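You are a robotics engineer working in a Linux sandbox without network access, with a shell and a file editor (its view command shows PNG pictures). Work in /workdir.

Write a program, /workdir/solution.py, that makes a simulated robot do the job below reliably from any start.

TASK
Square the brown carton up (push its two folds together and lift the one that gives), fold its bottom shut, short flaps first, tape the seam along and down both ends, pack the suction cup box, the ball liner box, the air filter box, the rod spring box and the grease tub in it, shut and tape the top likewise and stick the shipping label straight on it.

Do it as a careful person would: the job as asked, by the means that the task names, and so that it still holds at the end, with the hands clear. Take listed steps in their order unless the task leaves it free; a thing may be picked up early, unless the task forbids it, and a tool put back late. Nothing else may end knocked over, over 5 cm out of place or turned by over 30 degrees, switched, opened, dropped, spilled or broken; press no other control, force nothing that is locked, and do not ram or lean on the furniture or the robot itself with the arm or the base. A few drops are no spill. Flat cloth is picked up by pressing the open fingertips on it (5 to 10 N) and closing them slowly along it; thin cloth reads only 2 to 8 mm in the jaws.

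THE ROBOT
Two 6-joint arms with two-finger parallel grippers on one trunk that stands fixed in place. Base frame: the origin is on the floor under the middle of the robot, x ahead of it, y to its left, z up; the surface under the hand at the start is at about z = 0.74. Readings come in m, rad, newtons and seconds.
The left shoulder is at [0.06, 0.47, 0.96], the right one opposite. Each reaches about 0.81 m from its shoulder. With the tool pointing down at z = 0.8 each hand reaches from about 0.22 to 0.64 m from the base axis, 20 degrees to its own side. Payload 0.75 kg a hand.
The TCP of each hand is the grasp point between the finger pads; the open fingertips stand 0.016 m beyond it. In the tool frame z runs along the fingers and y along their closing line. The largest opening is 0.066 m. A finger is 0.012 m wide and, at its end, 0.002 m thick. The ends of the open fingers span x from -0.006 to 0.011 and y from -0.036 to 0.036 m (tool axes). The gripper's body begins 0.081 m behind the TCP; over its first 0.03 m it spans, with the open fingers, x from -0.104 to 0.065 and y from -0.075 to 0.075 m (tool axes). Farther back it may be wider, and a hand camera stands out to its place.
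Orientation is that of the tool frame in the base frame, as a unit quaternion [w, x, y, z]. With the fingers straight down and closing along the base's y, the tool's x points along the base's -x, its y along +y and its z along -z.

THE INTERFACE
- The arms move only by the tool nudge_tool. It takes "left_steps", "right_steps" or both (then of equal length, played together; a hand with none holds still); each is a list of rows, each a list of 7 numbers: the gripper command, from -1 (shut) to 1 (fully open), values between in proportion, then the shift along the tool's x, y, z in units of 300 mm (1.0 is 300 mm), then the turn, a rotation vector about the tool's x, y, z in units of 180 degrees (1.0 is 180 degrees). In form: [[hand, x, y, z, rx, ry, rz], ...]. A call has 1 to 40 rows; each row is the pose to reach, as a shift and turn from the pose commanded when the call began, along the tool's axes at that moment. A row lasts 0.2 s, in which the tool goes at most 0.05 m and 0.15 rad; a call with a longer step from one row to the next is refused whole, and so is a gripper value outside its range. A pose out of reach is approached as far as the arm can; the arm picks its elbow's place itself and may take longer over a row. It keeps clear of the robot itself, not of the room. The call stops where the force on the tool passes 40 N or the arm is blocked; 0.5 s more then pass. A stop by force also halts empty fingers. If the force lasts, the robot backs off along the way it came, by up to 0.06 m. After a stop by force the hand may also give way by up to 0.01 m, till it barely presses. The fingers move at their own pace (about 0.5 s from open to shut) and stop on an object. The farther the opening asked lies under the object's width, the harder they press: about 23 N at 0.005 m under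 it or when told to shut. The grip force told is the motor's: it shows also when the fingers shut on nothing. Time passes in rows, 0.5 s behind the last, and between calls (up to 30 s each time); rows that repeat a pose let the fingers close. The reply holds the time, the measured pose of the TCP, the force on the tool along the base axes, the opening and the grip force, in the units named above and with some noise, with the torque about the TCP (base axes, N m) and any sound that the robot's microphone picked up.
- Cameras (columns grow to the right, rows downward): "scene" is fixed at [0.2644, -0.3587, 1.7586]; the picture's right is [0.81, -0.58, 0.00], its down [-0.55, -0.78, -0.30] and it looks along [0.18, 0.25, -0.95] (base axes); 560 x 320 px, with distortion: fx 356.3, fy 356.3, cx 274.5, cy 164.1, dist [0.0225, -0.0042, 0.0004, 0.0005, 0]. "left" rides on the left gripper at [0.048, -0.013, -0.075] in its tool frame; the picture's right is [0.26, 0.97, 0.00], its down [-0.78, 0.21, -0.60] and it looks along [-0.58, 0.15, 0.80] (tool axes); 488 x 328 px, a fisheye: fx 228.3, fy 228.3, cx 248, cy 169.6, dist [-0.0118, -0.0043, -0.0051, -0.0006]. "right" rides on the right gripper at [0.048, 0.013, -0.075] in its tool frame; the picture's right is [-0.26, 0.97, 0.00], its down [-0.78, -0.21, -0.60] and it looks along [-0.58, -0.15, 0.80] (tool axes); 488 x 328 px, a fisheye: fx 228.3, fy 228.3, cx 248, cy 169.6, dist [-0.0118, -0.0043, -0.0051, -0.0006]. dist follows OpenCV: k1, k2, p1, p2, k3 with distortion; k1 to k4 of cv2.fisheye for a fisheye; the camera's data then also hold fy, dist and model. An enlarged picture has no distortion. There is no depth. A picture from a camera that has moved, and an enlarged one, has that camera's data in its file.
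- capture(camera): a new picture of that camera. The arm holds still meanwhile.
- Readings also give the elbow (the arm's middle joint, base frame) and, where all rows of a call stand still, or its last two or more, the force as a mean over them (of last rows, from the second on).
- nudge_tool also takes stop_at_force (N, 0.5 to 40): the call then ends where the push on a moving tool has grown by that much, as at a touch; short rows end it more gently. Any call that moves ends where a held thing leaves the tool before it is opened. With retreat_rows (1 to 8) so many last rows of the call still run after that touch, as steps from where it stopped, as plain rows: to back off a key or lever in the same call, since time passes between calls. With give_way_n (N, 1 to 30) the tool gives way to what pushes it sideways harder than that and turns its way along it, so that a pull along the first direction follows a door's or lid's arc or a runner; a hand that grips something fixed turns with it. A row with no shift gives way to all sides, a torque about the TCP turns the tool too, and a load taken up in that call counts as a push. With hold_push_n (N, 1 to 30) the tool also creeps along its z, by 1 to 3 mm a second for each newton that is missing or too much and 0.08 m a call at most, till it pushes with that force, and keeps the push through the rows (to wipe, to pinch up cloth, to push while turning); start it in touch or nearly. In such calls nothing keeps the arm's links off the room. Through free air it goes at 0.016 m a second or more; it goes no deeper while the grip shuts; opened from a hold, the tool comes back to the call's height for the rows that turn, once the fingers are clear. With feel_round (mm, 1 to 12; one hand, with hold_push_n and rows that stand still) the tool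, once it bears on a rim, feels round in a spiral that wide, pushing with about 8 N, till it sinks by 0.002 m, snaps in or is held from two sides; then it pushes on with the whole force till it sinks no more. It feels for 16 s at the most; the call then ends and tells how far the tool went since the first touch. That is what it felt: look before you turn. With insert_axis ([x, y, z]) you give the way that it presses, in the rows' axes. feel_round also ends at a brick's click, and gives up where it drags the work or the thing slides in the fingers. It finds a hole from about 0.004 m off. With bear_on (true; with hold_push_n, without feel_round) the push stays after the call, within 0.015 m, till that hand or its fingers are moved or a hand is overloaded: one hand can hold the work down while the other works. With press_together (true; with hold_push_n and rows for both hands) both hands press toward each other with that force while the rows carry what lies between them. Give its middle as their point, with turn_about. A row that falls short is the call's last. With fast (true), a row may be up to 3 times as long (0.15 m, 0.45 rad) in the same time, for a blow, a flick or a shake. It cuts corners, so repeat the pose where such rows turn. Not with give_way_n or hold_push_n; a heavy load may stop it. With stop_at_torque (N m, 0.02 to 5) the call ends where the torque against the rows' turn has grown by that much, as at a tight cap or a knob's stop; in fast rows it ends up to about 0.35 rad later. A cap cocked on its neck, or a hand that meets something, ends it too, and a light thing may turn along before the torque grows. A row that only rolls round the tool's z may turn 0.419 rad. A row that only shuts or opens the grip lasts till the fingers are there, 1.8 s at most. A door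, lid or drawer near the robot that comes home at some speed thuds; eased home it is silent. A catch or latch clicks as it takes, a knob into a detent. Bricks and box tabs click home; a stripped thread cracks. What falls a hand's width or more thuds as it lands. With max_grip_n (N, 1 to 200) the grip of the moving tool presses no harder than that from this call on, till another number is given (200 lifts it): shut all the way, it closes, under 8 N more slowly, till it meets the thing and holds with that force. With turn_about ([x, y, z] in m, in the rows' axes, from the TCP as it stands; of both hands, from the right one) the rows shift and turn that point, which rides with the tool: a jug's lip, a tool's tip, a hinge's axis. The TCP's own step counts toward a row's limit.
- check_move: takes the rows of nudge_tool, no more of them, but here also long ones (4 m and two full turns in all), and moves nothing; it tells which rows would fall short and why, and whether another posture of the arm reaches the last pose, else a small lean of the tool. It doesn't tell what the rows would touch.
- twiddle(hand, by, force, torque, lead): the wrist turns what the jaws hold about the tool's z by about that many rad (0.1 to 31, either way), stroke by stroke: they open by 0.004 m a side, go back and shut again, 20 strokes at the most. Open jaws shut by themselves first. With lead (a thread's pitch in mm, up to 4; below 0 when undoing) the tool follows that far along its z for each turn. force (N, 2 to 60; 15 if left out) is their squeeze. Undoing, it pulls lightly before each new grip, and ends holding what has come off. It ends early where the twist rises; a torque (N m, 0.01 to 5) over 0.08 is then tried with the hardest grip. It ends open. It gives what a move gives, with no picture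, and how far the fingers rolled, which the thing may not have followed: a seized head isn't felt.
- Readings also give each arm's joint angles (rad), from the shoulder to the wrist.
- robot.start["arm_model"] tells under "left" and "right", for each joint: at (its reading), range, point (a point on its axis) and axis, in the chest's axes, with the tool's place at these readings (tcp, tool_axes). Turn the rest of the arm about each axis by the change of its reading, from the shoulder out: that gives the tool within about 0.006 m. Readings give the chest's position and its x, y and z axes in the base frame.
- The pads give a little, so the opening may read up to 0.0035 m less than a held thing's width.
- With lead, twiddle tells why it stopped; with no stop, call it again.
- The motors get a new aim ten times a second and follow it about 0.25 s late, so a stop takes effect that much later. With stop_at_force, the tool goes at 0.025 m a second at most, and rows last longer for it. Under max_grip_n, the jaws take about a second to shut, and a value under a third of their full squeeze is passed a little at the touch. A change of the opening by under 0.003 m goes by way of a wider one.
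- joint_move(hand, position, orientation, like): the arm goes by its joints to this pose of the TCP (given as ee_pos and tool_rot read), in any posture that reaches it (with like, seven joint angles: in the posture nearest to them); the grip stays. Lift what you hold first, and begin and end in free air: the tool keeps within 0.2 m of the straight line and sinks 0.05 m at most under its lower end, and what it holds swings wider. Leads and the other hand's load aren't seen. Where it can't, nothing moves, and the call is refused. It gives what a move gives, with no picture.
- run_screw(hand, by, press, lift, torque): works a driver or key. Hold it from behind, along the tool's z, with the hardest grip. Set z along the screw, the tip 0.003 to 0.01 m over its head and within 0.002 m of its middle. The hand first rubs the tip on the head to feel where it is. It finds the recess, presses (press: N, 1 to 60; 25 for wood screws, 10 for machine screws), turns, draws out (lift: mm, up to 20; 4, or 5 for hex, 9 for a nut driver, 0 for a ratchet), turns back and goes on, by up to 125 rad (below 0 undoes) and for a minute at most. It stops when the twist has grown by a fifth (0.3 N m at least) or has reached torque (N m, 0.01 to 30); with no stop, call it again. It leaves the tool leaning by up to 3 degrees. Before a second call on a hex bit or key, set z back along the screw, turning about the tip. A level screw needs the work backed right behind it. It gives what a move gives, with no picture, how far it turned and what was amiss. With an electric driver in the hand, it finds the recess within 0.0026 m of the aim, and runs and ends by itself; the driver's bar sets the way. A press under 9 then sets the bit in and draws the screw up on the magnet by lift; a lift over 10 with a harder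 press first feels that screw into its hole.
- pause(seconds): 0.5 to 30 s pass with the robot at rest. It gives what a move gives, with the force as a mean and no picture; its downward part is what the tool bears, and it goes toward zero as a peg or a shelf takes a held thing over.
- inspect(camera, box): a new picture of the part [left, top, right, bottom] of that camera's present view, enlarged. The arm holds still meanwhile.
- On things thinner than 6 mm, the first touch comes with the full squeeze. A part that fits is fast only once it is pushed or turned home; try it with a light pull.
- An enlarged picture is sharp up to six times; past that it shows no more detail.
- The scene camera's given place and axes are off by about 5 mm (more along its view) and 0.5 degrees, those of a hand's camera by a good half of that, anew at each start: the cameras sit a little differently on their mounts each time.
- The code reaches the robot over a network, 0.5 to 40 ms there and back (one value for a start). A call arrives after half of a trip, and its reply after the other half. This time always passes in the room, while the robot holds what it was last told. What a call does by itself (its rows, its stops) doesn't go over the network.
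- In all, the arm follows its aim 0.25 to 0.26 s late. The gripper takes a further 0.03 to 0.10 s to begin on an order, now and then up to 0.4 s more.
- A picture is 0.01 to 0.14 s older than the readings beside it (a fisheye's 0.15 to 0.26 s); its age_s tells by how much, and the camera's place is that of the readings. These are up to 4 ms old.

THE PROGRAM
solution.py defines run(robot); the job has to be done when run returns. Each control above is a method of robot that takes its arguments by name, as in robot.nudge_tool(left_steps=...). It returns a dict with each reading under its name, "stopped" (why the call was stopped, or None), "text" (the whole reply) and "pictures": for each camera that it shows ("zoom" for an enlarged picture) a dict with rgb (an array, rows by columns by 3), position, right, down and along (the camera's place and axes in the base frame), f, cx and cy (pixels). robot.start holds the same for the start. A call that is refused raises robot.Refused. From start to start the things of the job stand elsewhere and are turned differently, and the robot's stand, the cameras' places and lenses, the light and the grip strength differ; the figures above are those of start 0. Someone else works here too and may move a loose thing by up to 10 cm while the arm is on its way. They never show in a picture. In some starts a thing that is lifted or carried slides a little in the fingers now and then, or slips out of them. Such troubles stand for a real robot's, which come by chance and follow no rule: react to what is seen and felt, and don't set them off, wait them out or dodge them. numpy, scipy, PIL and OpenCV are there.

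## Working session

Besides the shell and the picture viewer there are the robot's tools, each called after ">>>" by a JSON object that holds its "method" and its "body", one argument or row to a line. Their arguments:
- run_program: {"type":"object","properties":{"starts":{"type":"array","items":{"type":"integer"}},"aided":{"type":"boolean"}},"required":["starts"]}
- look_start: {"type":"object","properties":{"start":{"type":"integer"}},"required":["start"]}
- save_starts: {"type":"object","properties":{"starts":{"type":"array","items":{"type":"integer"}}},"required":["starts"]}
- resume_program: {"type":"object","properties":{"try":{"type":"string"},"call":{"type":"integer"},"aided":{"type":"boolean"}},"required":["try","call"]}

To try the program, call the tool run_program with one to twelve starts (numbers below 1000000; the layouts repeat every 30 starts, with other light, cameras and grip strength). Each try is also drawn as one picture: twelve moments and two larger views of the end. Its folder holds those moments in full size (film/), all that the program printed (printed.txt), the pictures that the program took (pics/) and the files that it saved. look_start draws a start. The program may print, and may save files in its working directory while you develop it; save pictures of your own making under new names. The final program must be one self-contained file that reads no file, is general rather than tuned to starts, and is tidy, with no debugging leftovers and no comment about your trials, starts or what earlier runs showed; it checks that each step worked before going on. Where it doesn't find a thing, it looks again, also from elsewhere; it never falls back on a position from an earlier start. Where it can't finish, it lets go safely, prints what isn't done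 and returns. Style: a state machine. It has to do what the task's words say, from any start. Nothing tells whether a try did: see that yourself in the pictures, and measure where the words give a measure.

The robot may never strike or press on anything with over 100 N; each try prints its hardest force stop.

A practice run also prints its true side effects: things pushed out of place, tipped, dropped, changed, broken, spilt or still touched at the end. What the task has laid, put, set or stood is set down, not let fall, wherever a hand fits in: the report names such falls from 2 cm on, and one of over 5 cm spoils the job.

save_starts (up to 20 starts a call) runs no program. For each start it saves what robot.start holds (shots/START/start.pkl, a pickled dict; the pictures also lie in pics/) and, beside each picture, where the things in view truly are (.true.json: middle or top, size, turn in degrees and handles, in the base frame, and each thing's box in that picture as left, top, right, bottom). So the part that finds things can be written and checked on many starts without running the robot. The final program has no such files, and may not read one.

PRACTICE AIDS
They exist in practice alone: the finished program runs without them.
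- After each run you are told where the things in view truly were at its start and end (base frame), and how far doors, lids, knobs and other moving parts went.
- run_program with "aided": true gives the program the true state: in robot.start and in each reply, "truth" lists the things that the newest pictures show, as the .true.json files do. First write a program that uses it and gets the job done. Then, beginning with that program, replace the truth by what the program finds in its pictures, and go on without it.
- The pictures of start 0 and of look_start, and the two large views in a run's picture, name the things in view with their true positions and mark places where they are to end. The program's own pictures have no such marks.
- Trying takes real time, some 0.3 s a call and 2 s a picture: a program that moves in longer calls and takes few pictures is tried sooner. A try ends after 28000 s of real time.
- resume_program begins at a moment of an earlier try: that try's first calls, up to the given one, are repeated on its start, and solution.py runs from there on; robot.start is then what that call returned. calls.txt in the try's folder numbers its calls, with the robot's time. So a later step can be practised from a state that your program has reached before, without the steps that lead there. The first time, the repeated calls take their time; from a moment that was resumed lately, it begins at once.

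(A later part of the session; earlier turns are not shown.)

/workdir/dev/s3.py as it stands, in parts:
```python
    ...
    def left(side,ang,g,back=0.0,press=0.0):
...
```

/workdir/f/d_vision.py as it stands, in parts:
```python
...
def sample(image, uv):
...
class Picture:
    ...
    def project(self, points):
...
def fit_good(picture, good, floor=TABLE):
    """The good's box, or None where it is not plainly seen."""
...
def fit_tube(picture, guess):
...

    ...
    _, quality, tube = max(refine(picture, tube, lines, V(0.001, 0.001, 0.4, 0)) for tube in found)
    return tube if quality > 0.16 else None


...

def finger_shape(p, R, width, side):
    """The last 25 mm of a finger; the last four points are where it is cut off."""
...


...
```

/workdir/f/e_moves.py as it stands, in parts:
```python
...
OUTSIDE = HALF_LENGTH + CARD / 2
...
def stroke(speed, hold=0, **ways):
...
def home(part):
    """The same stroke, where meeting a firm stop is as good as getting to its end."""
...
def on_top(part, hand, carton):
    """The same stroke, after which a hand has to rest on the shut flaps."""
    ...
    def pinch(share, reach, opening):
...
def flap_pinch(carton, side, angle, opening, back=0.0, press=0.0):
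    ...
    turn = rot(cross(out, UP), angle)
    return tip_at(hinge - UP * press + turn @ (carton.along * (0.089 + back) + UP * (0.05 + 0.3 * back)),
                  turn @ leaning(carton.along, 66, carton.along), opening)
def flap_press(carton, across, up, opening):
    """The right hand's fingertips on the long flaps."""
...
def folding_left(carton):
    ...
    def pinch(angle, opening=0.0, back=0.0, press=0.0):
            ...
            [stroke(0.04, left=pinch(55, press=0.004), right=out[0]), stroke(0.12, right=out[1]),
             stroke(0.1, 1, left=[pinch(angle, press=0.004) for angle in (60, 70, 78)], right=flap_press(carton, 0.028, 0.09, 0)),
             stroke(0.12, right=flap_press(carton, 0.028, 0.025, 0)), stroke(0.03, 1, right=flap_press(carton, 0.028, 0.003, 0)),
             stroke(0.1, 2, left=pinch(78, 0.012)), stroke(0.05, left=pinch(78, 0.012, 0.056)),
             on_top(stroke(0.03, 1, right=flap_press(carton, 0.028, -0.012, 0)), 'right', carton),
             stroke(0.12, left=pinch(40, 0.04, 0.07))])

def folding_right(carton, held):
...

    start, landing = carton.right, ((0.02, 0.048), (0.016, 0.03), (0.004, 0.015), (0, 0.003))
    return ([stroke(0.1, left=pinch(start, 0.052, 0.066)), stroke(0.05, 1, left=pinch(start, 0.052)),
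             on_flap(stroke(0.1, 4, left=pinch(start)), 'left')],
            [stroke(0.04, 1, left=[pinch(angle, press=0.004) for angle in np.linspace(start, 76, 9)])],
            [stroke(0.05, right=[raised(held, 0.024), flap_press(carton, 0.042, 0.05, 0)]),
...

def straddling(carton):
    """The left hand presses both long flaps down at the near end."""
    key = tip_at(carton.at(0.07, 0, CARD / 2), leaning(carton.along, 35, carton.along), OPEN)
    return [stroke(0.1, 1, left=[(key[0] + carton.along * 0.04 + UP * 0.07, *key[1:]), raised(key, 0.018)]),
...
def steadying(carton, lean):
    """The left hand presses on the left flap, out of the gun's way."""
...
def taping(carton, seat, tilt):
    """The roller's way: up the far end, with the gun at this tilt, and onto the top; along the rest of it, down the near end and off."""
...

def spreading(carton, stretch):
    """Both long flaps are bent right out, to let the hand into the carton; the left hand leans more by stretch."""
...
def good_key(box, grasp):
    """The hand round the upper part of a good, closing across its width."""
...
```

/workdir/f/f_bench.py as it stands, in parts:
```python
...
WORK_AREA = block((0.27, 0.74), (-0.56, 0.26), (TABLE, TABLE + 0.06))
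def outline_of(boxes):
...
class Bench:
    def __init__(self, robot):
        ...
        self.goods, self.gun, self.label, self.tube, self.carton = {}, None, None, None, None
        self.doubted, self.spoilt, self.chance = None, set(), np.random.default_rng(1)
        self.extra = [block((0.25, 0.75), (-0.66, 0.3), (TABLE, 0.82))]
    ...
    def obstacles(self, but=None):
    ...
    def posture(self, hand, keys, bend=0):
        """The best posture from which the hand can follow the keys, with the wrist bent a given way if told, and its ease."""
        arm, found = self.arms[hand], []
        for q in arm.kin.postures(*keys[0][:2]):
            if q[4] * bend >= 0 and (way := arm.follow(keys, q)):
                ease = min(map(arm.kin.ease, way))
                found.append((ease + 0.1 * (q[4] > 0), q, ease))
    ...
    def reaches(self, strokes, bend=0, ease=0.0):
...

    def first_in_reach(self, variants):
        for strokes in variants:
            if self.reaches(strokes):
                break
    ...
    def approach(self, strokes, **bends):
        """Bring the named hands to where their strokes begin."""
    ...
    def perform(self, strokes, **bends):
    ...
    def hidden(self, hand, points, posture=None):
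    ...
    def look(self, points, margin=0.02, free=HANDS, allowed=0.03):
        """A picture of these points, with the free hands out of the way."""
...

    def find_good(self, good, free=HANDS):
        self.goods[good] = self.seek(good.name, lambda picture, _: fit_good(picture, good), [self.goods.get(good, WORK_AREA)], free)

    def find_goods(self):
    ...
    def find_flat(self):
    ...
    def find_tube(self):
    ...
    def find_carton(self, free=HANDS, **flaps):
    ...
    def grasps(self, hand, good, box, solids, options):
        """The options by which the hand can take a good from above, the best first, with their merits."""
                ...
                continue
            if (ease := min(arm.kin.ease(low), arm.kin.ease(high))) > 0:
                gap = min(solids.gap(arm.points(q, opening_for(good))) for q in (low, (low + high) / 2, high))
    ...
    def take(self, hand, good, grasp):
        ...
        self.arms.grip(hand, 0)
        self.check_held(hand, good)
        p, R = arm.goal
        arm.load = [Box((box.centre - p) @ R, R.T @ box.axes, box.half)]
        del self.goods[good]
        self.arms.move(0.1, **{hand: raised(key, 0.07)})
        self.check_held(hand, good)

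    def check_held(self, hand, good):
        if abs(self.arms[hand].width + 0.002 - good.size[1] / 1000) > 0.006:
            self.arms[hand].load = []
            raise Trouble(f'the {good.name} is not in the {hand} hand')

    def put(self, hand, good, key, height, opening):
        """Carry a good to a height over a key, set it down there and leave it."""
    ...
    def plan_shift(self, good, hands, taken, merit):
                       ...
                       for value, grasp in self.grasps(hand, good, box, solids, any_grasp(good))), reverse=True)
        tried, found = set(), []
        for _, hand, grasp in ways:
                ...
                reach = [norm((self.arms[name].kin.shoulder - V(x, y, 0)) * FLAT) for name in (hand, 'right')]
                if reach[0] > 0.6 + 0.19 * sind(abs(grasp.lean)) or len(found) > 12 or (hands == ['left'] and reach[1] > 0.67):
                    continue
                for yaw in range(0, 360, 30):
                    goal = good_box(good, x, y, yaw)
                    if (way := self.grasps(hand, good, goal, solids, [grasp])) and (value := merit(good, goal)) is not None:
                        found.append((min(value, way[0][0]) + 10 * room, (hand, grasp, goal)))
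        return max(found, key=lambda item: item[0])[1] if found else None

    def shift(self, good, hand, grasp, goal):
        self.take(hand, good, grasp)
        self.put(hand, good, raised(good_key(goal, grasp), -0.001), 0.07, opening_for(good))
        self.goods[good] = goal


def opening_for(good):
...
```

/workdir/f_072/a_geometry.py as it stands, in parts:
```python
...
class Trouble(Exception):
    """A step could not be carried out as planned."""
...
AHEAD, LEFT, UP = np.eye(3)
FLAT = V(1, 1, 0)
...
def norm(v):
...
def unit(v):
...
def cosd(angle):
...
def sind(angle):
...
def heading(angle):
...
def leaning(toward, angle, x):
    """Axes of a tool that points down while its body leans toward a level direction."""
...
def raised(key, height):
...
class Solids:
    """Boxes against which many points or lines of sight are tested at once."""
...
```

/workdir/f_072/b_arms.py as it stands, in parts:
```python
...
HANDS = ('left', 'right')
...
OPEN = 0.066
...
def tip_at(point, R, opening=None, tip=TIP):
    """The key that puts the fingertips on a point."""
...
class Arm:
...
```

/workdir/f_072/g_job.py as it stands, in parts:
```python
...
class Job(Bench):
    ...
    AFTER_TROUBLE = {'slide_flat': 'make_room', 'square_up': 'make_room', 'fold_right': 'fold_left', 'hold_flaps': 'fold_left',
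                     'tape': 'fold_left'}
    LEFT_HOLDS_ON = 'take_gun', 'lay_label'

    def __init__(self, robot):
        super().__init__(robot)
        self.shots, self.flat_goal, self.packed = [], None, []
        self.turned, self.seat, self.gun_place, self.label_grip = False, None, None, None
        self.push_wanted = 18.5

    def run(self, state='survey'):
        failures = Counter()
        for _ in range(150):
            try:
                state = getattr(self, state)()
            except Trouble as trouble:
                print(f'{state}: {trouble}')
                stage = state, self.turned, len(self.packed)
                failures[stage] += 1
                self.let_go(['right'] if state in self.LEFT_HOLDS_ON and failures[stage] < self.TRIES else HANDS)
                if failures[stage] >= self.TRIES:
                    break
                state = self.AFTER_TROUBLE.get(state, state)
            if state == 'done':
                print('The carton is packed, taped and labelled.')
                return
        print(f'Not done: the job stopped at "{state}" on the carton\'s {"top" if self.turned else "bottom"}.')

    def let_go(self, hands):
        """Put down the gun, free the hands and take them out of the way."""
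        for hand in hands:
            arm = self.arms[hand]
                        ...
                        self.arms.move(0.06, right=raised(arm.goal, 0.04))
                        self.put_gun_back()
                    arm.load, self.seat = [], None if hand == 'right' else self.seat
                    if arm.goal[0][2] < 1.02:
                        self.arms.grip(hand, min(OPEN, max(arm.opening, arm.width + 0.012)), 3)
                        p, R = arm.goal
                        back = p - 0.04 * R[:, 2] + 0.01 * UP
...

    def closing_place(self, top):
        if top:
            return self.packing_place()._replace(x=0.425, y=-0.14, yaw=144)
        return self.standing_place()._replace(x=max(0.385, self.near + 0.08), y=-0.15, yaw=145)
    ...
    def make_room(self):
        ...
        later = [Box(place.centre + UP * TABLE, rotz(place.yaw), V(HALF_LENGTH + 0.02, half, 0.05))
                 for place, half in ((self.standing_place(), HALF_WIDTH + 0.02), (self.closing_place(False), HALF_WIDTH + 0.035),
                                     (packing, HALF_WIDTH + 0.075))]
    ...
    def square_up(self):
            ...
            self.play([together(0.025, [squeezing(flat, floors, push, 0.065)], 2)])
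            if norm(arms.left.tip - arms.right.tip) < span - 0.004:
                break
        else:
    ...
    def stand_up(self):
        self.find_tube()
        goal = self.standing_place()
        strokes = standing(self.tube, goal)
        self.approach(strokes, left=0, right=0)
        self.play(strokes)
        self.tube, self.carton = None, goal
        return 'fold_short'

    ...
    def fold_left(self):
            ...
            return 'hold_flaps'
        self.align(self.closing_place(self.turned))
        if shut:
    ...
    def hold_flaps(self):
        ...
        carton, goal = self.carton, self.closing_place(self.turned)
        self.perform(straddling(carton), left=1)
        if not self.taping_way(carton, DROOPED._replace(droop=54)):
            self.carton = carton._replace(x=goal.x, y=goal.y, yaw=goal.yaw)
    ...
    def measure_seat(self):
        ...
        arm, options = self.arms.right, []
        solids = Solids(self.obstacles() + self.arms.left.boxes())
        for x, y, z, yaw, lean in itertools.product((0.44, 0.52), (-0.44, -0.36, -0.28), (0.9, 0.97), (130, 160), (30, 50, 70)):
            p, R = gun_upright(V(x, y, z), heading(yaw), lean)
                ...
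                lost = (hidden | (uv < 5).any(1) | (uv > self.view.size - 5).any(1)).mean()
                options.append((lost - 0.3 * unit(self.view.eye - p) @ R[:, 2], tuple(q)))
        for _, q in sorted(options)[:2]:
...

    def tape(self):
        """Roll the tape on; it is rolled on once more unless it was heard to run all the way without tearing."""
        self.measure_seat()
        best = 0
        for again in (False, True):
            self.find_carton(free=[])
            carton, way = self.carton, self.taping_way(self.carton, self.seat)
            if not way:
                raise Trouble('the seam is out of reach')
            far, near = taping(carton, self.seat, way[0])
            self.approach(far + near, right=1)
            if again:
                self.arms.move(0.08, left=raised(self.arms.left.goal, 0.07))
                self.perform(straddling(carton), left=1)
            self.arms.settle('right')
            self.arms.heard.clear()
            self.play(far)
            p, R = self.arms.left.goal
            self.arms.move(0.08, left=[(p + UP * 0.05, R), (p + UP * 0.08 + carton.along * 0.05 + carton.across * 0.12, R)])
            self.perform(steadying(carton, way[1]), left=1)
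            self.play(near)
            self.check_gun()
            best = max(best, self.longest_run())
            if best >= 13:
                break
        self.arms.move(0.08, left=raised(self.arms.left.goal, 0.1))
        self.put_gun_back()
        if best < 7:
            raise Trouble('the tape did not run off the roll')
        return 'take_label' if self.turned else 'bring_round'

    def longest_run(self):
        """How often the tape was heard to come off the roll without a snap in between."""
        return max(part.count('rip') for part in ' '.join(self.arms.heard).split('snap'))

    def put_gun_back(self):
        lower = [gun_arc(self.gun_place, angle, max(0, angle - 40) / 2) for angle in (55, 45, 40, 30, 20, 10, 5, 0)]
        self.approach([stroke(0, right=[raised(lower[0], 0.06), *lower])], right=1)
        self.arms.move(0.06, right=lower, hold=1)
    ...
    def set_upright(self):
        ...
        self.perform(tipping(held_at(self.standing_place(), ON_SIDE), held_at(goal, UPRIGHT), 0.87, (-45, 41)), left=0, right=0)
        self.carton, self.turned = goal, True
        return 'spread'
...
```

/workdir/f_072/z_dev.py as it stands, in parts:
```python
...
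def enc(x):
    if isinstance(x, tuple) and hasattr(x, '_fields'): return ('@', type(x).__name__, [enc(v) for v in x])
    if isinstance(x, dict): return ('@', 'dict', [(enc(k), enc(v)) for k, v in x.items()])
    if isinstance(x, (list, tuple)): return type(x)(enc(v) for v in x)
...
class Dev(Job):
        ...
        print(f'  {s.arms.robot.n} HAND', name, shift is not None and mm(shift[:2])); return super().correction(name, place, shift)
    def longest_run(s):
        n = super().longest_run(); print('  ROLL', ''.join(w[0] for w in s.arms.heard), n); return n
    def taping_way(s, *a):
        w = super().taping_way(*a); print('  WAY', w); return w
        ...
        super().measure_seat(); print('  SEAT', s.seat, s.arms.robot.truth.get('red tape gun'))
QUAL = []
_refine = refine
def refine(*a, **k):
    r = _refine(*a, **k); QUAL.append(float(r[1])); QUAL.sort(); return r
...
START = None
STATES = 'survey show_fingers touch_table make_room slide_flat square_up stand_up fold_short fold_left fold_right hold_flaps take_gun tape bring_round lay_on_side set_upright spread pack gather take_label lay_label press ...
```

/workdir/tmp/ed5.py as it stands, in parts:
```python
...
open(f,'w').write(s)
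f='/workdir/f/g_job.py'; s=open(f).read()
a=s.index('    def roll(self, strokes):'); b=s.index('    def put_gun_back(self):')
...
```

```bash
cd /workdir; cat > tmp/e2.py <<'E'
from sub import sub
sub('d_','return tube if quality > 0.16 else None','return tube if quality > 0.22 else None')
sub('d_','''def finger_shape(''','''def taped(picture, points, across):
    """Whether the colour differs, at each of these points of the carton's middle line, from the bare card to its sides."""
    steps = np.r_[np.linspace(-0.014, 0.014, 8), np.linspace(0.045, 0.07, 4), np.linspace(-0.07, -0.045, 4)]
    uv = picture.project(np.array(points)[:, None] + steps[:, None] * across)
    hue = np.stack([sample(picture.colour[..., n], uv) for n in (1, 2)])
    return tape_contrast(np.hypot(*(np.median(hue[..., :8], 2) - np.median(hue[..., 8:], 2)))).min() > 0.03


def tape_contrast(values):
    return values


def finger_shape(''')
# flaps are let go earlier, and the hand draws back less far
sub('e_','UP * (0.05 + 0.3 * back)),','UP * (0.05 + 0.3 * back * cosd(angle))),')
sub('e_','''for angle in (60, 70, 78)], right=flap_press(carton, 0.028, 0.09, 0)),
             stroke(0.12, right=flap_press(carton, 0.028, 0.025, 0)), stroke(0.03, 1, right=flap_press(carton, 0.028, 0.003, 0)),
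             stroke(0.1, 2, left=pinch(78, 0.012)), stroke(0.05, left=pinch(78, 0.012, 0.056)),
             on_top(stroke(0.03, 1, right=flap_press(carton, 0.028, -0.012, 0)), 'right', carton),
             stroke(0.12, left=pinch(40, 0.04, 0.07))])''',
'''for angle in (60, 66, 72)], right=flap_press(carton, 0.028, 0.09, 0)),
             stroke(0.12, right=flap_press(carton, 0.028, 0.03, 0)), stroke(0.03, 1, right=flap_press(carton, 0.028, 0.009, 0)),
             stroke(0.1, 2, left=pinch(72, 0.012)), home(stroke(0.05, left=pinch(72, 0.012, 0.047))),
             on_top(stroke(0.03, 1, right=flap_press(carton, 0.028, -0.012, 0)), 'right', carton),
             home(stroke(0.12, left=[raised(pinch(60, 0.012, 0.05), 0.01), pinch(40, 0.04, 0.07)]))])''')
sub('e_','(0.004, 0.015), (0, 0.003))','(0.004, 0.018), (0, 0.008))')
sub('e_','np.linspace(start, 76, 9)','np.linspace(start, 72, 9)')
sub('e_','''             stroke(0.1, 2, left=pinch(78, 0.012)), stroke(0.05, left=pinch(78, 0.012, 0.056)),
             on_top(stroke(0.03, 1, right=flap_press(carton, 0, -0.018, OPEN)), 'right', carton),
             stroke(0.12, left=raised(pinch(60, 0.012, 0.096), 0.05))])''',
'''             stroke(0.1, 2, left=pinch(72, 0.012)), home(stroke(0.05, left=pinch(72, 0.012, 0.05))),
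             on_top(stroke(0.03, 1, right=flap_press(carton, 0, -0.018, OPEN)), 'right', carton),
             home(stroke(0.12, left=raised(pinch(60, 0.012, 0.09), 0.05)))])''')
sub('e_','''def straddling(carton):
    """The left hand presses both long flaps down at the near end."""
    key = tip_at(carton.at(0.07, 0, CARD / 2), leaning(carton.along, 35, carton.along), OPEN)''',
'''def straddling(carton, lean):
    """The left hand presses both long flaps down at the near end."""
    key = tip_at(carton.at(0.07, 0, CARD / 2), leaning(carton.along, lean, carton.along), OPEN)''')
sub('e_','''def spreading(''','''def eyeing(hand, point, toward, height):
    """A hand's camera looks down at a point from one side."""
    return [stroke(0.1, 2, **{hand: tip_at(point + (unit(toward) * 0.9 + UP) * height, leaning(toward, 22, toward), OPEN)})]


def spreading(''')
sub('f_','''    def first_in_reach(self, variants):
        for strokes in variants:
            if self.reaches(strokes):''','''    def first_in_reach(self, variants, bend=0):
        for strokes in variants:
            if self.reaches(strokes, bend):''')
sub('f_','''    def find_good(self, good, free=HANDS):
        self.goods[good] = self.seek(good.name, lambda picture, _: fit_good(picture, good), [self.goods.get(good, WORK_AREA)], free)
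''','''    def find_good(self, good):
        """Where the scene camera does not show a good, the hands' cameras look for it."""
        last = self.goods.get(good, WORK_AREA)
        try:
            self.goods[good] = self.seek(good.name, lambda picture, _: fit_good(picture, good), [last])
        except Trouble:
            for hand in HANDS:
                toward = (self.arms[hand].kin.shoulder - last.centre) * FLAT
                point = last.centre * FLAT + UP * 0.9 + unit(toward) * max(0.03, norm(toward) - 0.62)
                self.perform(eyeing(hand, point, toward, 0.09), **{hand: 1})
                if box := fit_good(self.view_from(hand), good):
                    self.goods[good] = box
                    return
            raise
''')
sub('f_','''        arm, found = self.arms[hand], []
        for grasp in options:
            if (hand, good, grasp) in self.spoilt and box is self.goods.get(good):
                continue''','''        arm, found, lies_there = self.arms[hand], [], box is self.goods.get(good)
        for grasp in options:
            if lies_there and (hand, good, grasp) in self.spoilt:
                continue''')
sub('f_','''            if (ease := min(arm.kin.ease(low), arm.kin.ease(high))) > 0:''',
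 '''            if (ease := min(arm.kin.ease(low), arm.kin.ease(high))) > 0 and min(low[2], high[2]) > (0.5 if lies_there else 0.62):''')
sub('f_','''                if reach[0] > 0.6 + 0.19 * sind(abs(grasp.lean)) or len(found) > 12 or (hands == ['left'] and reach[1] > 0.67):
                    continue
                for yaw in range(0, 360, 30):
                    goal = good_box(good, x, y, yaw)
                    if (way := self.grasps(hand, good, goal, solids, [grasp])) and (value := merit(good, goal)) is not None:
                        found.append((min(value, way[0][0]) + 10 * room, (hand, grasp, goal)))
        return max(found, key=lambda item: item[0])[1] if found else None''',
'''                if reach[0] > 0.6 + 0.19 * sind(abs(grasp.lean)) or len(found) > 5 or (hands == ['left'] and reach[1] > 0.67):
                    continue
                for yaw in range(0, 360, 30):
                    goal = good_box(good, x, y, yaw)
                    if (way := self.grasps(hand, good, goal, solids, [grasp])) and (value := merit(good, goal)) is not None:
                        found.setdefault((x, y), []).append((min(value, way[0][0]) + 10 * room, (hand, grasp, goal)))
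        return max(sum(found.values(), []), key=lambda item: item[0])[1] if found else None''')
sub('f_','tried, found = set(), []','tried, found = set(), {}')
sub('f_','''        del self.goods[good]
''','''        self.in_hand = hand, good, grasp, self.goods.pop(good)
''')
sub('f_','''            self.arms[hand].load = []
            raise Trouble(f'the {good.name} is not in''','''            self.arms[hand].load, self.in_hand = [], None
            raise Trouble(f'the {good.name} is not in''')
sub('f_','''        self.check_held(hand, good)
        self.arms.grip(hand, opening, 3)
        self.arms[hand].load = []
''','''        self.check_held(hand, good)
        if self.arms[hand].lag[2] > 0.015:
            raise Trouble(f'the {good.name} has come down on something')
        self.arms.grip(hand, opening, 3)
        self.arms[hand].load, self.in_hand = [], None
''')
sub('f_','''    def shift(self, good, hand, grasp, goal):
        self.take(hand, good, grasp)
        self.put(hand, good, raised(good_key(goal, grasp), -0.001), 0.07, opening_for(good))
        self.goods[good] = goal
''','''    def set_down(self, hand, good, grasp, goal):
        self.put(hand, good, raised(good_key(goal, grasp), -0.001), 0.07, opening_for(good))
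        self.goods[good] = goal

    def shift(self, good, hand, grasp, goal):
        self.take(hand, good, grasp)
        self.set_down(hand, good, grasp, goal)
''')
sub('f_','self.doubted, self.spoilt, self.chance = None, set(), np.random.default_rng(1)','self.in_hand, self.doubted, self.spoilt, self.chance = None, None, set(), np.random.default_rng(1)')
# job
sub('g_',"""'tape': 'fold_left'}""","""'tape': 'fold_left', 'check_tape': 'fold_left'}""")
sub('g_','''        """Put down the gun, free the hands and take them out of the way."""''','''        """Put back what is held, free the hands and take them out of the way."""''')
sub('g_','''                        self.put_gun_back()
                    arm.load, self.seat''','''                        self.put_gun_back()
                    if self.in_hand and self.in_hand[0] == hand:
                        self.arms.move(0.08, **{hand: raised(arm.goal, max(0.0, 0.985 - arm.goal[0][2]))})
                        self.set_down(*self.in_hand)
                    arm.load, self.seat''')
sub('g_','''            if norm(arms.left.tip - arms.right.tip) < span - 0.004:
                break''','''            if norm(arms.left.tip - arms.right.tip) < span - 0.025:
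                raise Trouble('the fold has slipped off the fingers')
            if norm(arms.left.tip - arms.right.tip) < span - 0.004:
                break''')
sub('g_','''        self.find_tube()
        goal = self.standing_place()
''','''        try:
            self.find_tube()
        except Trouble:
            self.find_flat()
            return 'make_room'
        goal = self.standing_place()
''')
sub('g_','self.perform(straddling(carton), left=1)\n        if not','self.perform(self.first_in_reach((straddling(carton, lean) for lean in (35, 45, 55)), 1), left=1)\n        if not')
sub('g_','''        solids = Solids(self.obstacles() + self.arms.left.boxes())
''','''        solids, rim = Solids(self.obstacles() + self.arms.left.boxes()), outline_of(self.carton.boxes()[:4])
''')
sub('g_','''                options.append((lost - 0.3''','''                options.append((lost + 0.5 * self.hidden('right', rim, q) - 0.3''')
s=open('/workdir/f/g_job.py').read()
a=s.index('    def tape(self):'); b=s.index('    def put_gun_back')
s=s[:a]+'''    def tape(self):
        self.measure_seat()
        self.find_carton(free=[])
        carton, way = self.carton, self.taping_way(self.carton, self.seat)
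        if not way:
            raise Trouble('the seam is out of reach')
        far, near = taping(carton, self.seat, way[0])
        self.approach(far + near, right=1)
        self.arms.settle('right')
        self.play(far)
        p, R = self.arms.left.goal
        self.arms.move(0.08, left=[(p + UP * 0.05, R), (p + UP * 0.08 + carton.along * 0.05 + carton.across * 0.12, R)])
        self.perform(steadying(carton, way[1]), left=1)
        self.play(near)
        self.check_gun()
        self.arms.move(0.08, left=raised(self.arms.left.goal, 0.1))
        self.put_gun_back()
        return 'check_tape'

    def check_tape(self):
        """Look along the seam and down both ends; a short tape is gone over again, twice at the most."""
        self.find_carton()
        carton, bare = self.carton, []
        seam = np.array([carton.at(along, 0, CARD / 2) for along in np.linspace(-0.09, 0.09, 7)])
        if not taped(self.look(outline_of(carton.boxes()[:4]), allowed=0), seam, carton.across):
            bare.append('along the seam')
        for hand, side, sign, turn in (('left', 'near', 1, -25), ('right', 'far', -1, 135)):
            self.perform(eyeing(hand, carton.at(sign * OUTSIDE), heading(carton.yaw + turn), 0.06), **{hand: 1})
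            if not taped(self.view_from(hand), [carton.at(sign * OUTSIDE, 0, -down) for down in (0.013, 0.026)], carton.across):
                bare.append(f'down the {side} end')
        if bare:
            flaw = f'tape is missing {" and ".join(bare)} of the {self.face}'
            if self.failures['check_tape', self.face, len(self.packed)] < 2:
                raise Trouble(flaw)
            self.flaws.append(flaw)
        return 'take_label' if self.face == 'top' else 'bring_round'

'''+s[b:]
a=s.index('    def __init__(self, robot):'); b=s.index('    def let_go')
s=s[:a]+'''    def __init__(self, robot):
        super().__init__(robot)
        self.shots, self.flat_goal, self.push_wanted = [], None, 18.5
        self.face, self.packed = 'bottom', []       # the carton's face that is up, and the goods that are in it
        self.seat, self.gun_place, self.label_grip = None, None, None
        self.failures, self.flaws = Counter(), []

    def run(self, state='survey'):
        for _ in range(150):
            try:
                state = getattr(self, state)()
            except Trouble as trouble:
                print(f'{state}: {trouble}')
                stage = state, self.face, len(self.packed)
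                self.failures[stage] += 1
                going_on = self.failures[stage] < self.TRIES
                self.let_go(['right'] if going_on and state in self.LEFT_HOLDS_ON else HANDS)
                if not going_on:
                    break
                state = self.AFTER_TROUBLE.get(state, state)
            if state == 'done':
                break
        if state != 'done':
            self.flaws.append(f'the job stopped at "{state}", at the carton\\'s {self.face} with {len(self.packed)} goods packed')
        print(f'Not done: {"; ".join(self.flaws)}.' if self.flaws else 'The carton is packed, taped and labelled.')

'''+s[b:]
s=s.replace('self.closing_place(self.turned)','self.closing_place(self.face)').replace('self.closing_place(False)',"self.closing_place('bottom')")
s=s.replace("""    def closing_place(self, top):
        if top:""","""    def closing_place(self, face):
        if face == 'top':""").replace('self.carton, self.turned = goal, True',"self.carton, self.face = goal, 'top'")
assert 'self.turned' not in s
open('/workdir/f/g_job.py','w').write(s)
sub('z_','''    def longest_run(s):
        n = super().longest_run(); print('  ROLL', ''.join(w[0] for w in s.arms.heard), n); return n
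''','''    def put_gun_back(s):
        print('  ROLL', ''.join(w[0] for w in s.arms.heard)); s.arms.heard.clear(); super().put_gun_back()
''')
sub('z_','take_gun tape bring','take_gun tape check_tape bring')
sub('z_','QUAL = []\n','''QUAL = []
def tape_contrast(v): print('  TAPE', (100 * v).round().astype(int)); return v
''')
sub('z_',"    if isinstance(x, dict): return","    if isinstance(x, Counter): return x\n    if isinstance(x, dict): return")
E
(cd tmp; python3 e2.py); cat tmp/fake.py; cat dev/x2.py dev/b.sh
```

```text
"""kinematic dry run with a perfect robot and perfect eyes: python3 tmp/fake.py START.."""
import sys,os
os.environ['OMP_NUM_THREADS']=os.environ['OPENBLAS_NUM_THREADS']='1'
from lib import *
import traceback
cv2.setNumThreads(1)
LAY=pickle.load(open('/workdir/tmp/LAY.pkl','rb'))
VERB=os.environ.get('V')
class Fake:
    class Refused(Exception): pass
    def __init__(s,n):
        s.start=pickle.load(open(f'/workdir/shots/{n}/start.pkl','rb')); s.r=dict(s.start,stopped=None,text='heard: '+', '.join(['rip']*4)); s.a={h:Arm(h,s.start) for h in HANDS}; s.t=0; s.worst={}
    def set(s,h,p,R,like=None):
        a=s.a[h]; a.told=(p,R); q=a.kin.nearest(p,R,a.angles if like is None else like)
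        if q is None: s.note('unreach',h,-0.001); return
        q=q+SAG*a.kin.torques(q,s.job.arms[h].push); a.angles=q; p,R=a.kin.pose(q); p=p.copy(); p[2]+=max(0,0.74-(p+R@TIP)[2])
        s.r=dict(s.r); s.r[h+'_ee_pos']=p.tolist(); s.r[h+'_tool_rot']=np.roll(Rotation.from_matrix(R).as_quat(),1).tolist(); s.r[h+'_joint angles']=np.insert(q,2,0).tolist()
    def note(s,what,h,g):
        k=(s.job.state+('T' if s.job.turned else ''),what,h[0]); s.worst[k]=min(s.worst.get(k,1),g)
    def watch(s,h):
        J=s.job; arm=J.arms[h]; q=s.a[h].angles; P=arm.points(q,max(arm.opening,0.05) if J.state in("pack","make_room") else None); o=OTHER[h]
        for nm,B in (('room',[b for b in J.room if b is not J.room[1]]),('arm',J.arms[o].boxes(s.a[o].angles)),('goods',list(J.goods.values())),('gun',placed(GUN_BOXES,*J.gun) if J.gun and J.state not in('take_gun','tape') else []),('feeder',placed([FEEDER],*J.label[:2]) if J.label else [])):
            if B and (g:=Solids(B).gap(P))<0.004 and not(nm=='goods' and J.state in('pack','make_room') and g>-0.008): s.note(nm,h,g)
        if arm.load and P[:,2].min()<TABLE+0.002 and J.state=='tape' and arm.goal[0][1]>-0.35: s.note('table',h,P[:,2].min()-TABLE)
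        if abs(q[4])<0.12: s.note('singular',h,abs(q[4])/100)
    def joint_move(s,hand,position,orientation,like):
        s.set(hand,np.array(position),Rotation.from_quat(np.roll(orientation,-1)).as_matrix(),np.delete(like,2)); s.t+=2; return s.r
    def nudge_tool(s,**k):
        told={h:s.a[h].told for h in HANDS}; k.pop('max_grip_n',0); n=max(len(v) for v in k.values()); s.t+=0.2*n+0.5
        for h,rows in k.items():
            d=np.diff(np.vstack([np.zeros(7),rows]),axis=0)
            if np.linalg.norm(d[:,1:4],axis=1).max()*0.3>0.05 or np.linalg.norm(d[:,4:],axis=1).max()*np.pi>0.15: s.note("longrow",h,0); print("LONG",s.job.state,h,len(rows),(np.linalg.norm(d[:,1:4],axis=1)*300).round(),(np.linalg.norm(d[:,4:],axis=1)*np.pi).round(2))
        for i in range(n):
            for h in HANDS:
                if h+'_steps' in k:
                    r=np.array(k[h+'_steps'][i]); p0,R0=told[h]; s.set(h,p0+R0@r[1:4]*0.3,R0@rmat(r[4:]*np.pi)); s.r[h+'_grip_width']=(r[0]+1)/2*OPEN
                    if i%3==2 or i==n-1: s.watch(h)
        return s.r
    def inspect(s,**k): s.t+=0.5; return {'pictures':{'zoom':s.start['pictures']['scene']}}
class Dry(Job):
    TRIES=1
    def shown(s,*a,**k): return s.view
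    def seek(s,name,fit,boxes,free=HANDS,allowed=0.03):
        s.look(outline_of(boxes),0.03,free,allowed)
        if name=='flat carton': return s.tube or Tube(*s.L['flat'])
        if name=='opened carton': return s.tube
        if name=='carton': return s.carton
        if name=='tape gun': return s.gun or s.L['gun']
        if name=='label' and s.state=='press_label': return Box(s.carton.at()+s.carton.across*0.03,rotz(s.carton.yaw),LABEL_HALF)
        if name=='label': x,y,w=s.L['label']; return Box(V(x,y,LABEL_Z),rotz(w),LABEL_HALF)
        g=[g for g in GOODS if g.name==name][0]; return s.goods.get(g) or good_box(g,*s.L['goods'][name])
    def learn(s,*a): return 0
    def view_from(s,h): return None
    def correction(s,*a): return np.zeros(3)
    def play(s,strokes): super().play([k._replace(check=None) for k in strokes])
    def check_held(s,*a): pass
    def check_gun(s): pass
    def let_go(s,hands): pass
    def square_up(s):
        try: return super().square_up()
        except Trouble as e:
            if "give" not in str(e): raise
            s.play(raising_walls(s.tube)); s.tube=opened(s.tube); return "stand_up"
    def shift(s,good,hand,grasp,goal):
        s.log.append(f'{good.tint}:{hand[0]}{grasp.lean}/{grasp.roll}'); super().shift(good,hand,grasp,goal)
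    def taping_way(s,*a):
        w=super().taping_way(*a); s.log.append(f'way{w}'); return w
    def lay_label(s):
        s.log.append(f'lab{s.label_grip}'); return super().lay_label()
    def slide_flat(s):
        if s.flat_goal!=s.tube: s.log.append(f'slide{np.round((s.flat_goal.middle-s.tube.middle)[:2]*100).astype(int)}{s.flat_goal.yaw-s.tube.yaw:.0f}')
        return super().slide_flat()
STATES=['survey','show_fingers','touch_table','make_room','slide_flat','square_up','stand_up','fold_short','fold_left','fold_right','hold_flaps','press_label','take_gun','tape','bring_round','lay_on_side','set_upright','spread','pack','gather','take_label','lay_label']
def timed(name,f):
    def g(s):
        s.state=name; t=time.time()
        try: return f(s)
        finally: s.cpu[name]=s.cpu.get(name,0)+time.time()-t
    return g
for nm in STATES:
    if hasattr(Dry,nm): setattr(Dry,nm,timed(nm,getattr(Dry,nm)))
import lib
lib.fit_good=lambda *a:None
lib.fit_seat=lambda *a:DROOPED
lib.gun_shift=lambda *a:None
lib.fit_label=lambda *a:None
def dry(n,state='survey'):
    L=LAY[n]; room=[Box(*b) for b in (LAY[4] if n in (12,14) else L)['room']]; left={7:0.28}.get(n,L['left'])
    if n==7: room[:4]=[Box(*b) for b in LAY[6]['room'][:4]]
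    lib.fit_room=lambda p:(L['near'],left,room)
    F=Fake(n); J=Dry(F); J.L=L; J.log=[]; J.cpu={}; F.job=J; J.state='x'
    print(f'--- {n}',end=' ',flush=True)
    try: J.run(state)
    except Exception: traceback.print_exc()
    print('   t',round(F.t),' '.join(J.log),'| cpu',{k:round(v) for k,v in J.cpu.items() if v>3}, round(sum(J.cpu.values())))
    if F.worst: print('   ',' '.join(f"{'.'.join(k)}={v*1000:.0f}" for k,v in F.worst.items()),flush=True)
    return J
if __name__=='__main__':
    for n in sys.argv[1:]: dry(int(n))
Dev.TRIES = 3
LIMIT = 2150
#!/bin/bash
# build the development solution.py from f/ plus the given files
cd /workdir; cat f/[a-y]_*.py f/z_dev.py "$@" > solution.py; python3 -m py_compile solution.py && echo built
```

```bash
cd /workdir; sed -i "s/('T' if s.job.turned else '')/('T' if s.job.face=='top' else '')/; s/'take_gun','tape','bring_round'/'take_gun','tape','check_tape','bring_round'/; s/^lib.fit_label=.*/&\nlib.taped=lambda *a:True/" tmp/fake.py; cd tmp; (python3 fake.py 6 8 > o1 2>&1 & python3 fake.py 21 5 > o2 2>&1; wait); cat o1 o2; python3 j3.py | cut -c1-170 | head -8
```

```text
--- 6 The carton is packed, taped and labelled.
   t 1182 slide[-9 -6]-5 way(0, 55) way(0, 55) teal:l-15/0 green:l0/0 blue:l15/0 red:l-42/0 yellow:l0/0 way(0, 55) way(0, 55) lab(0, -1, -1) | cpu {'show_fingers': 3, 'tape': 4, 'pack': 11} 33
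    slide_flat.goods.l=4 square_up.goods.l=-3 stand_up.room.r=-5 lay_on_side.goods.l=3
--- 8 The carton is packed, taped and labelled.
   t 1193 slide[-4  0]-15 way(0, 55) way(0, 55) teal:l0/0 green:l0/0 blue:l-42/0 red:l-15/0 yellow:l-15/0 way(0, 55) way(0, 55) lab(0, -1, -1) | cpu {'show_fingers': 4, 'tape': 4, 'pack': 11} 32
    square_up.goods.l=-2 set_upright.gun.r=-2
--- 21 The carton is packed, taped and labelled.
   t 1224 red:l0/0 slide[-9  6]5 way(0, 55) way(0, 55) teal:l-30/0 green:l0/0 blue:l0/0 red:l0/0 yellow:l0/0 way(0, 55) way(0, 55) lab(0, -1, -1) | cpu {'show_fingers': 3, 'make_room': 9, 'tape': 4, 'pack': 13} 42
    square_up.gun.r=4 stand_up.gun.r=-0 set_upright.gun.r=2
--- 5 The carton is packed, taped and labelled.
   t 1231 teal:l0/0 yellow:r-30/0 way(0, 55) way(0, 55) teal:l0/0 green:l0/0 blue:l-42/0 red:l0/0 way(0, 55) way(0, 55) lab(0, -1, -1) | cpu {'show_fingers': 4, 'make_room': 16, 'tape': 5, 'pack': 9} 45
0.427 -0.143 143 113 100 123 123 121 114 108 93 76 62 49 44 35 25 15 19 13 15 39 e0.23 || 57 42 42 38 45 51 56 56 54 52 44 22 25 12 57 e0.27
0.425 -0.14 144 110 96 118 118 116 110 104 90 73 59 48 43 34 23 13 17 11 11 38 e0.23 || 57 41 41 37 44 50 55 54 52 49 42 20 24 8 54 e0.26
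0.417 -0.14 147 101 86 104 104 102 96 89 82 63 47 40 39 34 23 12 16 -2 6 37 e0.20 || 57 39 39 35 41 47 50 46 41 37 34 16 20 4 48 e0.21
0.417 -0.14 141 112 99 120 120 118 111 104 89 71 56 48 43 34 23 13 17 8 10 38 e0.26 || 57 39 39 35 42 47 52 52 49 46 43 21 25 8 56 e0.32
0.435 -0.14 144 115 103 127 127 125 119 112 97 81 68 51 46 37 28 16 20 15 20 41 e0.23 || 57 45 45 42 49 55 60 61 59 57 46 23 27 17 59 e0.26
0.44 -0.14 144 118 106 131 131 130 123 117 101 85 72 53 48 40 28 16 20 17 25 42 e0.22 || 57 47 47 44 51 57 62 64 64 62 47 26 30 21 62 e0.26
0.435 -0.13 144 115 103 127 127 125 119 112 97 81 68 51 46 37 28 16 20 15 20 41 e0.25 || 57 45 45 42 49 55 60 61 59 57 46 23 27 17 59 e0.30
0.435 -0.14 140 124 114 138 138 137 130 121 103 87 74 56 50 40 28 16 20 17 29 44 e0.26 || 57 46 46 42 50 56 61 64 64 63 52 35 37 23 67 e0.29
```

```bash
cd /workdir; sed -i 's/x=0.425, y=-0.14, yaw=144/x=0.43, y=-0.14, yaw=144/' f/g_job.py; dev/b.sh dev/x2.py; rm -rf f_073; cp -r f f_073; cd tmp; nohup nice -n 19 python3 fake.py 0 1 2 3 4 7 9 10 11 12 13 14 15 16 17 18 19 20 22 23 24 25 26 27 28 29 > o3 2>&1 &
```

```text
built
```

>>> {"method": "run_program", "body": {
  "starts": [21,22,25,26,27,28,29,18,39,40,43,47],
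  "aided": true
}}

```text
start 21: the program ran to its end; ended at 1218 s after 738 calls; force stops 0; side effects: none; picture: runs/073_start21/film.png
truly, at the start (base frame, m): suction cup box middle [0.518, 0.084, 0.76], turned -144.0 degrees; brown carton inside top [0.429, -0.126, 0.823], turned -85.0 degrees; ball liner box middle [0.29, 0.198, 0.755], turned 122.0 degrees; air filter box middle [0.54, 0.24, 0.76], turned 88.0 degrees; rod spring box middle [0.353, 0.1, 0.754], turned 92.0 degrees; grease tub middle [0.441, 0.169, 0.759], turned 0.0 degrees; shipping label middle [0.631, 0.12, 0.815], turned -113.0 degrees; brown carton left bottom flap middle [0.383, -0.095, 0.748], turned to 0.0 degrees (shut 90.0, open 0.0); brown carton front bottom flap middle [0.383, -0.13, 0.742], turned to 0.0 degrees (shut 90.0, open 0.0); brown carton left wall middle [0.47, -0.087, 0.748], turned to 2.0 degrees (shut 90.0, open 0.0); brown carton back bottom flap middle [0.397, -0.29, 0.751], turned to 0.0 degrees (shut 90.0, open 0.0); brown carton back wall middle [0.488, -0.281, 0.751], turned to 178.0 degrees (shut 90.0, open 0.0); brown carton left top flap middle [0.557, -0.079, 0.748], turned to 0.0 degrees (shut 90.0, open 0.0); brown carton front top flap middle [0.564, -0.114, 0.742], turned to 0.0 degrees (shut 90.0, open 0.0); brown carton back top flap middle [0.579, -0.273, 0.751], turned to 0.0 degrees (shut 90.0, open 0.0); folded teal t-shirt middle [0.386, 0.41, 0.791], turned -90.0 degrees
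truly, at the end (base frame, m): brown carton middle [0.484, -0.072, 0.792], turned -35.0 degrees; shipping label middle [0.47, -0.111, 0.845], turned -125.0 degrees; folded teal t-shirt middle [0.386, 0.41, 0.791], turned -90.0 degrees; folded teal t-shirt middle [0.387, 0.405, 0.771], turned -89.0 degrees; folded teal t-shirt middle [0.385, 0.412, 0.75], turned -91.0 degrees; red tape gun middle [0.452, -0.46, 0.769], turned 10.0 degrees; brown carton back top flap middle [0.418, -0.175, 0.843], turned to 90.0 degrees (shut 90.0, open 0.0); brown carton back wall middle [0.395, -0.209, 0.792], turned to 92.0 degrees (shut 90.0, open 0.0); brown carton right top flap middle [0.501, -0.185, 0.839], turned to 90.0 degrees (shut 90.0, open 0.0); grey cloth tray middle [0.645, 0.42, 0.752], turned -90.0 degrees; brown carton right wall middle [0.535, -0.208, 0.792], turned to 88.0 degrees (shut 90.0, open 0.0); brown carton left top flap middle [0.378, -0.095, 0.839], turned to 90.0 degrees (shut 90.0, open 0.0)
truly, parts that move: brown carton left bottom flap turns from 90 (shut) to 0 (open) degrees: 0 at the start, 0 to 126.6 on the way, 89.7 at the end; brown carton front bottom flap turns from 90 (shut) to 0 (open) degrees: 0 at the start, -0.4 to 90.3 on the way, 90 at the end; brown carton left wall turns from 90 (shut) to 0 (open) degrees: 2 at the start, 2 to 135 on the way, 88 at the end; brown carton back bottom flap turns from 90 (shut) to 0 (open) degrees: 0 at the start, 0 to 90.3 on the way, 90 at the end; brown carton back wall turns from 90 (shut) to 0 (open) degrees: 178 at the start, 45 to 178 on the way, 92 at the end; brown carton left top flap turns from 90 (shut) to 0 (open) degrees: 0 at the start, -0.5 to 125.8 on the way, 90 at the end; brown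 carton front top flap turns from 90 (shut) to 0 (open) degrees: 0 at the start, -115 to 90.3 on the way, 90.3 at the end; brown carton back top flap turns from 90 (shut) to 0 (open) degrees: 0 at the start, -130.4 to 90.3 on the way, 90 at the end

start 22: the program ran to its end; ended at 1087 s after 619 calls; force stops 0; side effects: none; picture: runs/073_start22/film.png
truly, at the start (base frame, m): brown carton middle [0.405, -0.131, 0.742], turned -74.0 degrees; suction cup box middle [0.342, 0.083, 0.76], turned -70.0 degrees; brown carton inside top [0.362, -0.143, 0.823], turned -74.0 degrees; ball liner box middle [0.347, 0.177, 0.755], turned 167.0 degrees; air filter box middle [0.451, 0.206, 0.76], turned 121.0 degrees; rod spring box middle [0.585, -0.018, 0.754], turned 87.0 degrees; grease tub middle [0.461, 0.1, 0.759], turned 34.0 degrees; shipping label middle [0.624, 0.109, 0.815], turned -81.0 degrees; brown carton left bottom flap middle [0.311, -0.121, 0.748], turned to 0.0 degrees (shut 90.0, open 0.0); brown carton front bottom flap middle [0.317, -0.156, 0.742], turned to 0.0 degrees (shut 90.0, open 0.0); brown carton left wall middle [0.395, -0.097, 0.748], turned to 2.0 degrees (shut 90.0, open 0.0); brown carton back bottom flap middle [0.362, -0.31, 0.751], turned to 0.0 degrees (shut 90.0, open 0.0); brown carton back wall middle [0.45, -0.284, 0.751], turned to 178.0 degrees (shut 90.0, open 0.0); brown carton left top flap middle [0.479, -0.073, 0.748], turned to 0.0 degrees (shut 90.0, open 0.0); brown carton front top flap middle [0.493, -0.105, 0.742], turned to 0.0 degrees (shut 90.0, open 0.0); brown carton back top flap middle [0.537, -0.259, 0.751], turned to 0.0 degrees (shut 90.0, open 0.0)
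truly, at the end (base frame, m): brown carton middle [0.47, -0.111, 0.793], turned -54.0 degrees; suction cup box middle [0.449, -0.225, 0.767], turned 125.0 degrees; brown carton inside top [0.404, -0.159, 0.748], turned -54.0 degrees; ball liner box middle [0.395, -0.098, 0.762], turned 37.0 degrees; air filter box middle [0.382, -0.189, 0.765], turned 36.0 degrees; rod spring box middle [0.585, -0.018, 0.754], turned 87.0 degrees; grease tub middle [0.461, 0.1, 0.759], turned 34.0 degrees; shipping label middle [0.624, 0.109, 0.815], turned -81.0 degrees; folded teal t-shirt middle [0.436, 0.41, 0.791], turned -90.0 degrees; folded teal t-shirt middle [0.437, 0.405, 0.771], turned -89.0 degrees; brown carton back top flap middle [0.31, -0.234, 0.858], turned to -68.6 degrees (shut 90.0, open 0.0); folded teal t-shirt middle [0.435, 0.412, 0.75], turned -91.0 degrees; brown carton right top flap middle [0.474, -0.256, 0.88], turned to -0.0 degrees (shut 90.0, open 0.0); red tape gun middle [0.518, -0.457, 0.769], turned 29.0 degrees; brown carton back wall middle [0.341, -0.211, 0.792], turned to 92.0 degrees (shut 90.0, open 0.0); brown carton right wall middle [0.474, -0.256, 0.793], turned to 88.0 degrees (shut 90.0, open 0.0)
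truly, parts that move: brown carton left bottom flap turns from 90 (shut) to 0 (open) degrees: 0 at the start, 0 to 126.6 on the way, 89.7 at the end; brown carton front bottom flap turns from 90 (shut) to 0 (open) degrees: 0 at the start, -1.4 to 90.3 on the way, 89.9 at the end; brown carton left wall turns from 90 (shut) to 0 (open) degrees: 2 at the start, 2 to 135 on the way, 88 at the end; brown carton back bottom flap turns from 90 (shut) to 0 (open) degrees: 0 at the start, -0.4 to 90.3 on the way, 89.8 at the end; brown carton back wall turns from 90 (shut) to 0 (open) degrees: 178 at the start, 45 to 178 on the way, 92 at the end; brown carton left top flap turns from 90 (shut) to 0 (open) degrees: 0 at the start, 0 to 0 on the way, -0 at the end; brown carton front top flap turns from 90 (shut) to 0 (open) degrees: 0 at the start, -113.3 to 3.3 on the way, -57.9 at the end; brown carton back top flap turns from 90 (shut) to 0 (open) degrees: 0 at the start, -132.3 to 4.1 on the way, -68.6 at the end

start 25: the program ran to its end; ended at 662 s after 413 calls; force stops 0; side effects: none; picture: runs/073_start25/film.png
truly, at the start (base frame, m): suction cup box middle [0.42, 0.119, 0.76], turned -165.0 degrees; brown carton inside top [0.415, -0.145, 0.823], turned -90.0 degrees; ball liner box middle [0.522, 0.117, 0.755], turned -140.0 degrees; air filter box middle [0.349, 0.008, 0.76], turned -51.0 degrees; rod spring box middle [0.31, 0.157, 0.754], turned -117.0 degrees; grease tub middle [0.556, 0.006, 0.759], turned 157.0 degrees; shipping label middle [0.64, 0.09, 0.815], turned -90.0 degrees; brown carton back bottom flap middle [0.369, -0.305, 0.751], turned to 0.0 degrees (shut 90.0, open 0.0); brown carton back wall middle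 [0.46, -0.305, 0.751], turned to 178.0 degrees (shut 90.0, open 0.0); brown carton front bottom flap middle [0.369, -0.145, 0.742], turned to 0.0 degrees (shut 90.0, open 0.0); brown carton back top flap middle [0.551, -0.305, 0.751], turned to 0.0 degrees (shut 90.0, open 0.0); brown carton left bottom flap middle [0.373, -0.11, 0.748], turned to 0.0 degrees (shut 90.0, open 0.0); brown carton left wall middle [0.46, -0.11, 0.748], turned to 2.0 degrees (shut 90.0, open 0.0); folded teal t-shirt middle [0.436, 0.36, 0.791], turned -90.0 degrees; brown carton front top flap middle [0.551, -0.145, 0.742], turned to 0.0 degrees (shut 90.0, open 0.0); brown carton left top flap middle [0.547, -0.11, 0.748], turned to 0.0 degrees (shut 90.0, open 0.0)
truly, at the end (base frame, m): brown carton middle [0.469, -0.105, 0.793], turned -53.0 degrees; suction cup box middle [0.444, -0.218, 0.767], turned -143.0 degrees; brown carton inside top [0.404, -0.154, 0.748], turned -53.0 degrees; ball liner box middle [0.572, 0.053, 0.755], turned -141.0 degrees; air filter box middle [0.391, 0.191, 0.76], turned -29.0 degrees; rod spring box middle [0.31, 0.157, 0.754], turned -117.0 degrees; grease tub middle [0.668, -0.251, 0.759], turned 126.0 degrees; shipping label middle [0.64, 0.09, 0.815], turned -90.0 degrees; folded teal t-shirt middle [0.436, 0.36, 0.791], turned -90.0 degrees; folded teal t-shirt middle [0.437, 0.355, 0.771], turned -89.0 degrees; brown carton back top flap middle [0.312, -0.231, 0.858], turned to -68.2 degrees (shut 90.0, open 0.0); folded teal t-shirt middle [0.435, 0.362, 0.75], turned -91.0 degrees; brown carton right top flap middle [0.476, -0.249, 0.88], turned to -0.0 degrees (shut 90.0, open 0.0); red tape gun middle [0.49, -0.538, 0.769], turned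 12.0 degrees; brown carton back wall middle [0.342, -0.208, 0.792], turned to 92.0 degrees (shut 90.0, open 0.0); brown carton right wall middle [0.476, -0.249, 0.793], turned to 88.0 degrees (shut 90.0, open 0.0)
truly, parts that move: brown carton back bottom flap turns from 90 (shut) to 0 (open) degrees: 0 at the start, 0 to 90.3 on the way, 90 at the end; brown carton back wall turns from 90 (shut) to 0 (open) degrees: 178 at the start, 45 to 178 on the way, 92 at the end; brown carton front bottom flap turns from 90 (shut) to 0 (open) degrees: 0 at the start, -1.4 to 90.3 on the way, 89.8 at the end; brown carton back top flap turns from 90 (shut) to 0 (open) degrees: 0 at the start, -131.3 to 4.2 on the way, -68.2 at the end; brown carton left bottom flap turns from 90 (shut) to 0 (open) degrees: 0 at the start, -0.1 to 126.6 on the way, 89.7 at the end; brown carton left wall turns from 90 (shut) to 0 (open) degrees: 2 at the start, 2 to 135 on the way, 88 at the end; brown carton front top flap turns from 90 (shut) to 0 (open) degrees: 0 at the start, -114.5 to 4.3 on the way, -59.2 at the end; brown carton left top flap turns from 90 (shut) to 0 (open) degrees: 0 at the start, -0.1 to 0 on the way, -0 at the end

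start 26: the program ran to its end; ended at 1408 s after 831 calls; force stops 0; side effects: none; picture: runs/073_start26/film.png
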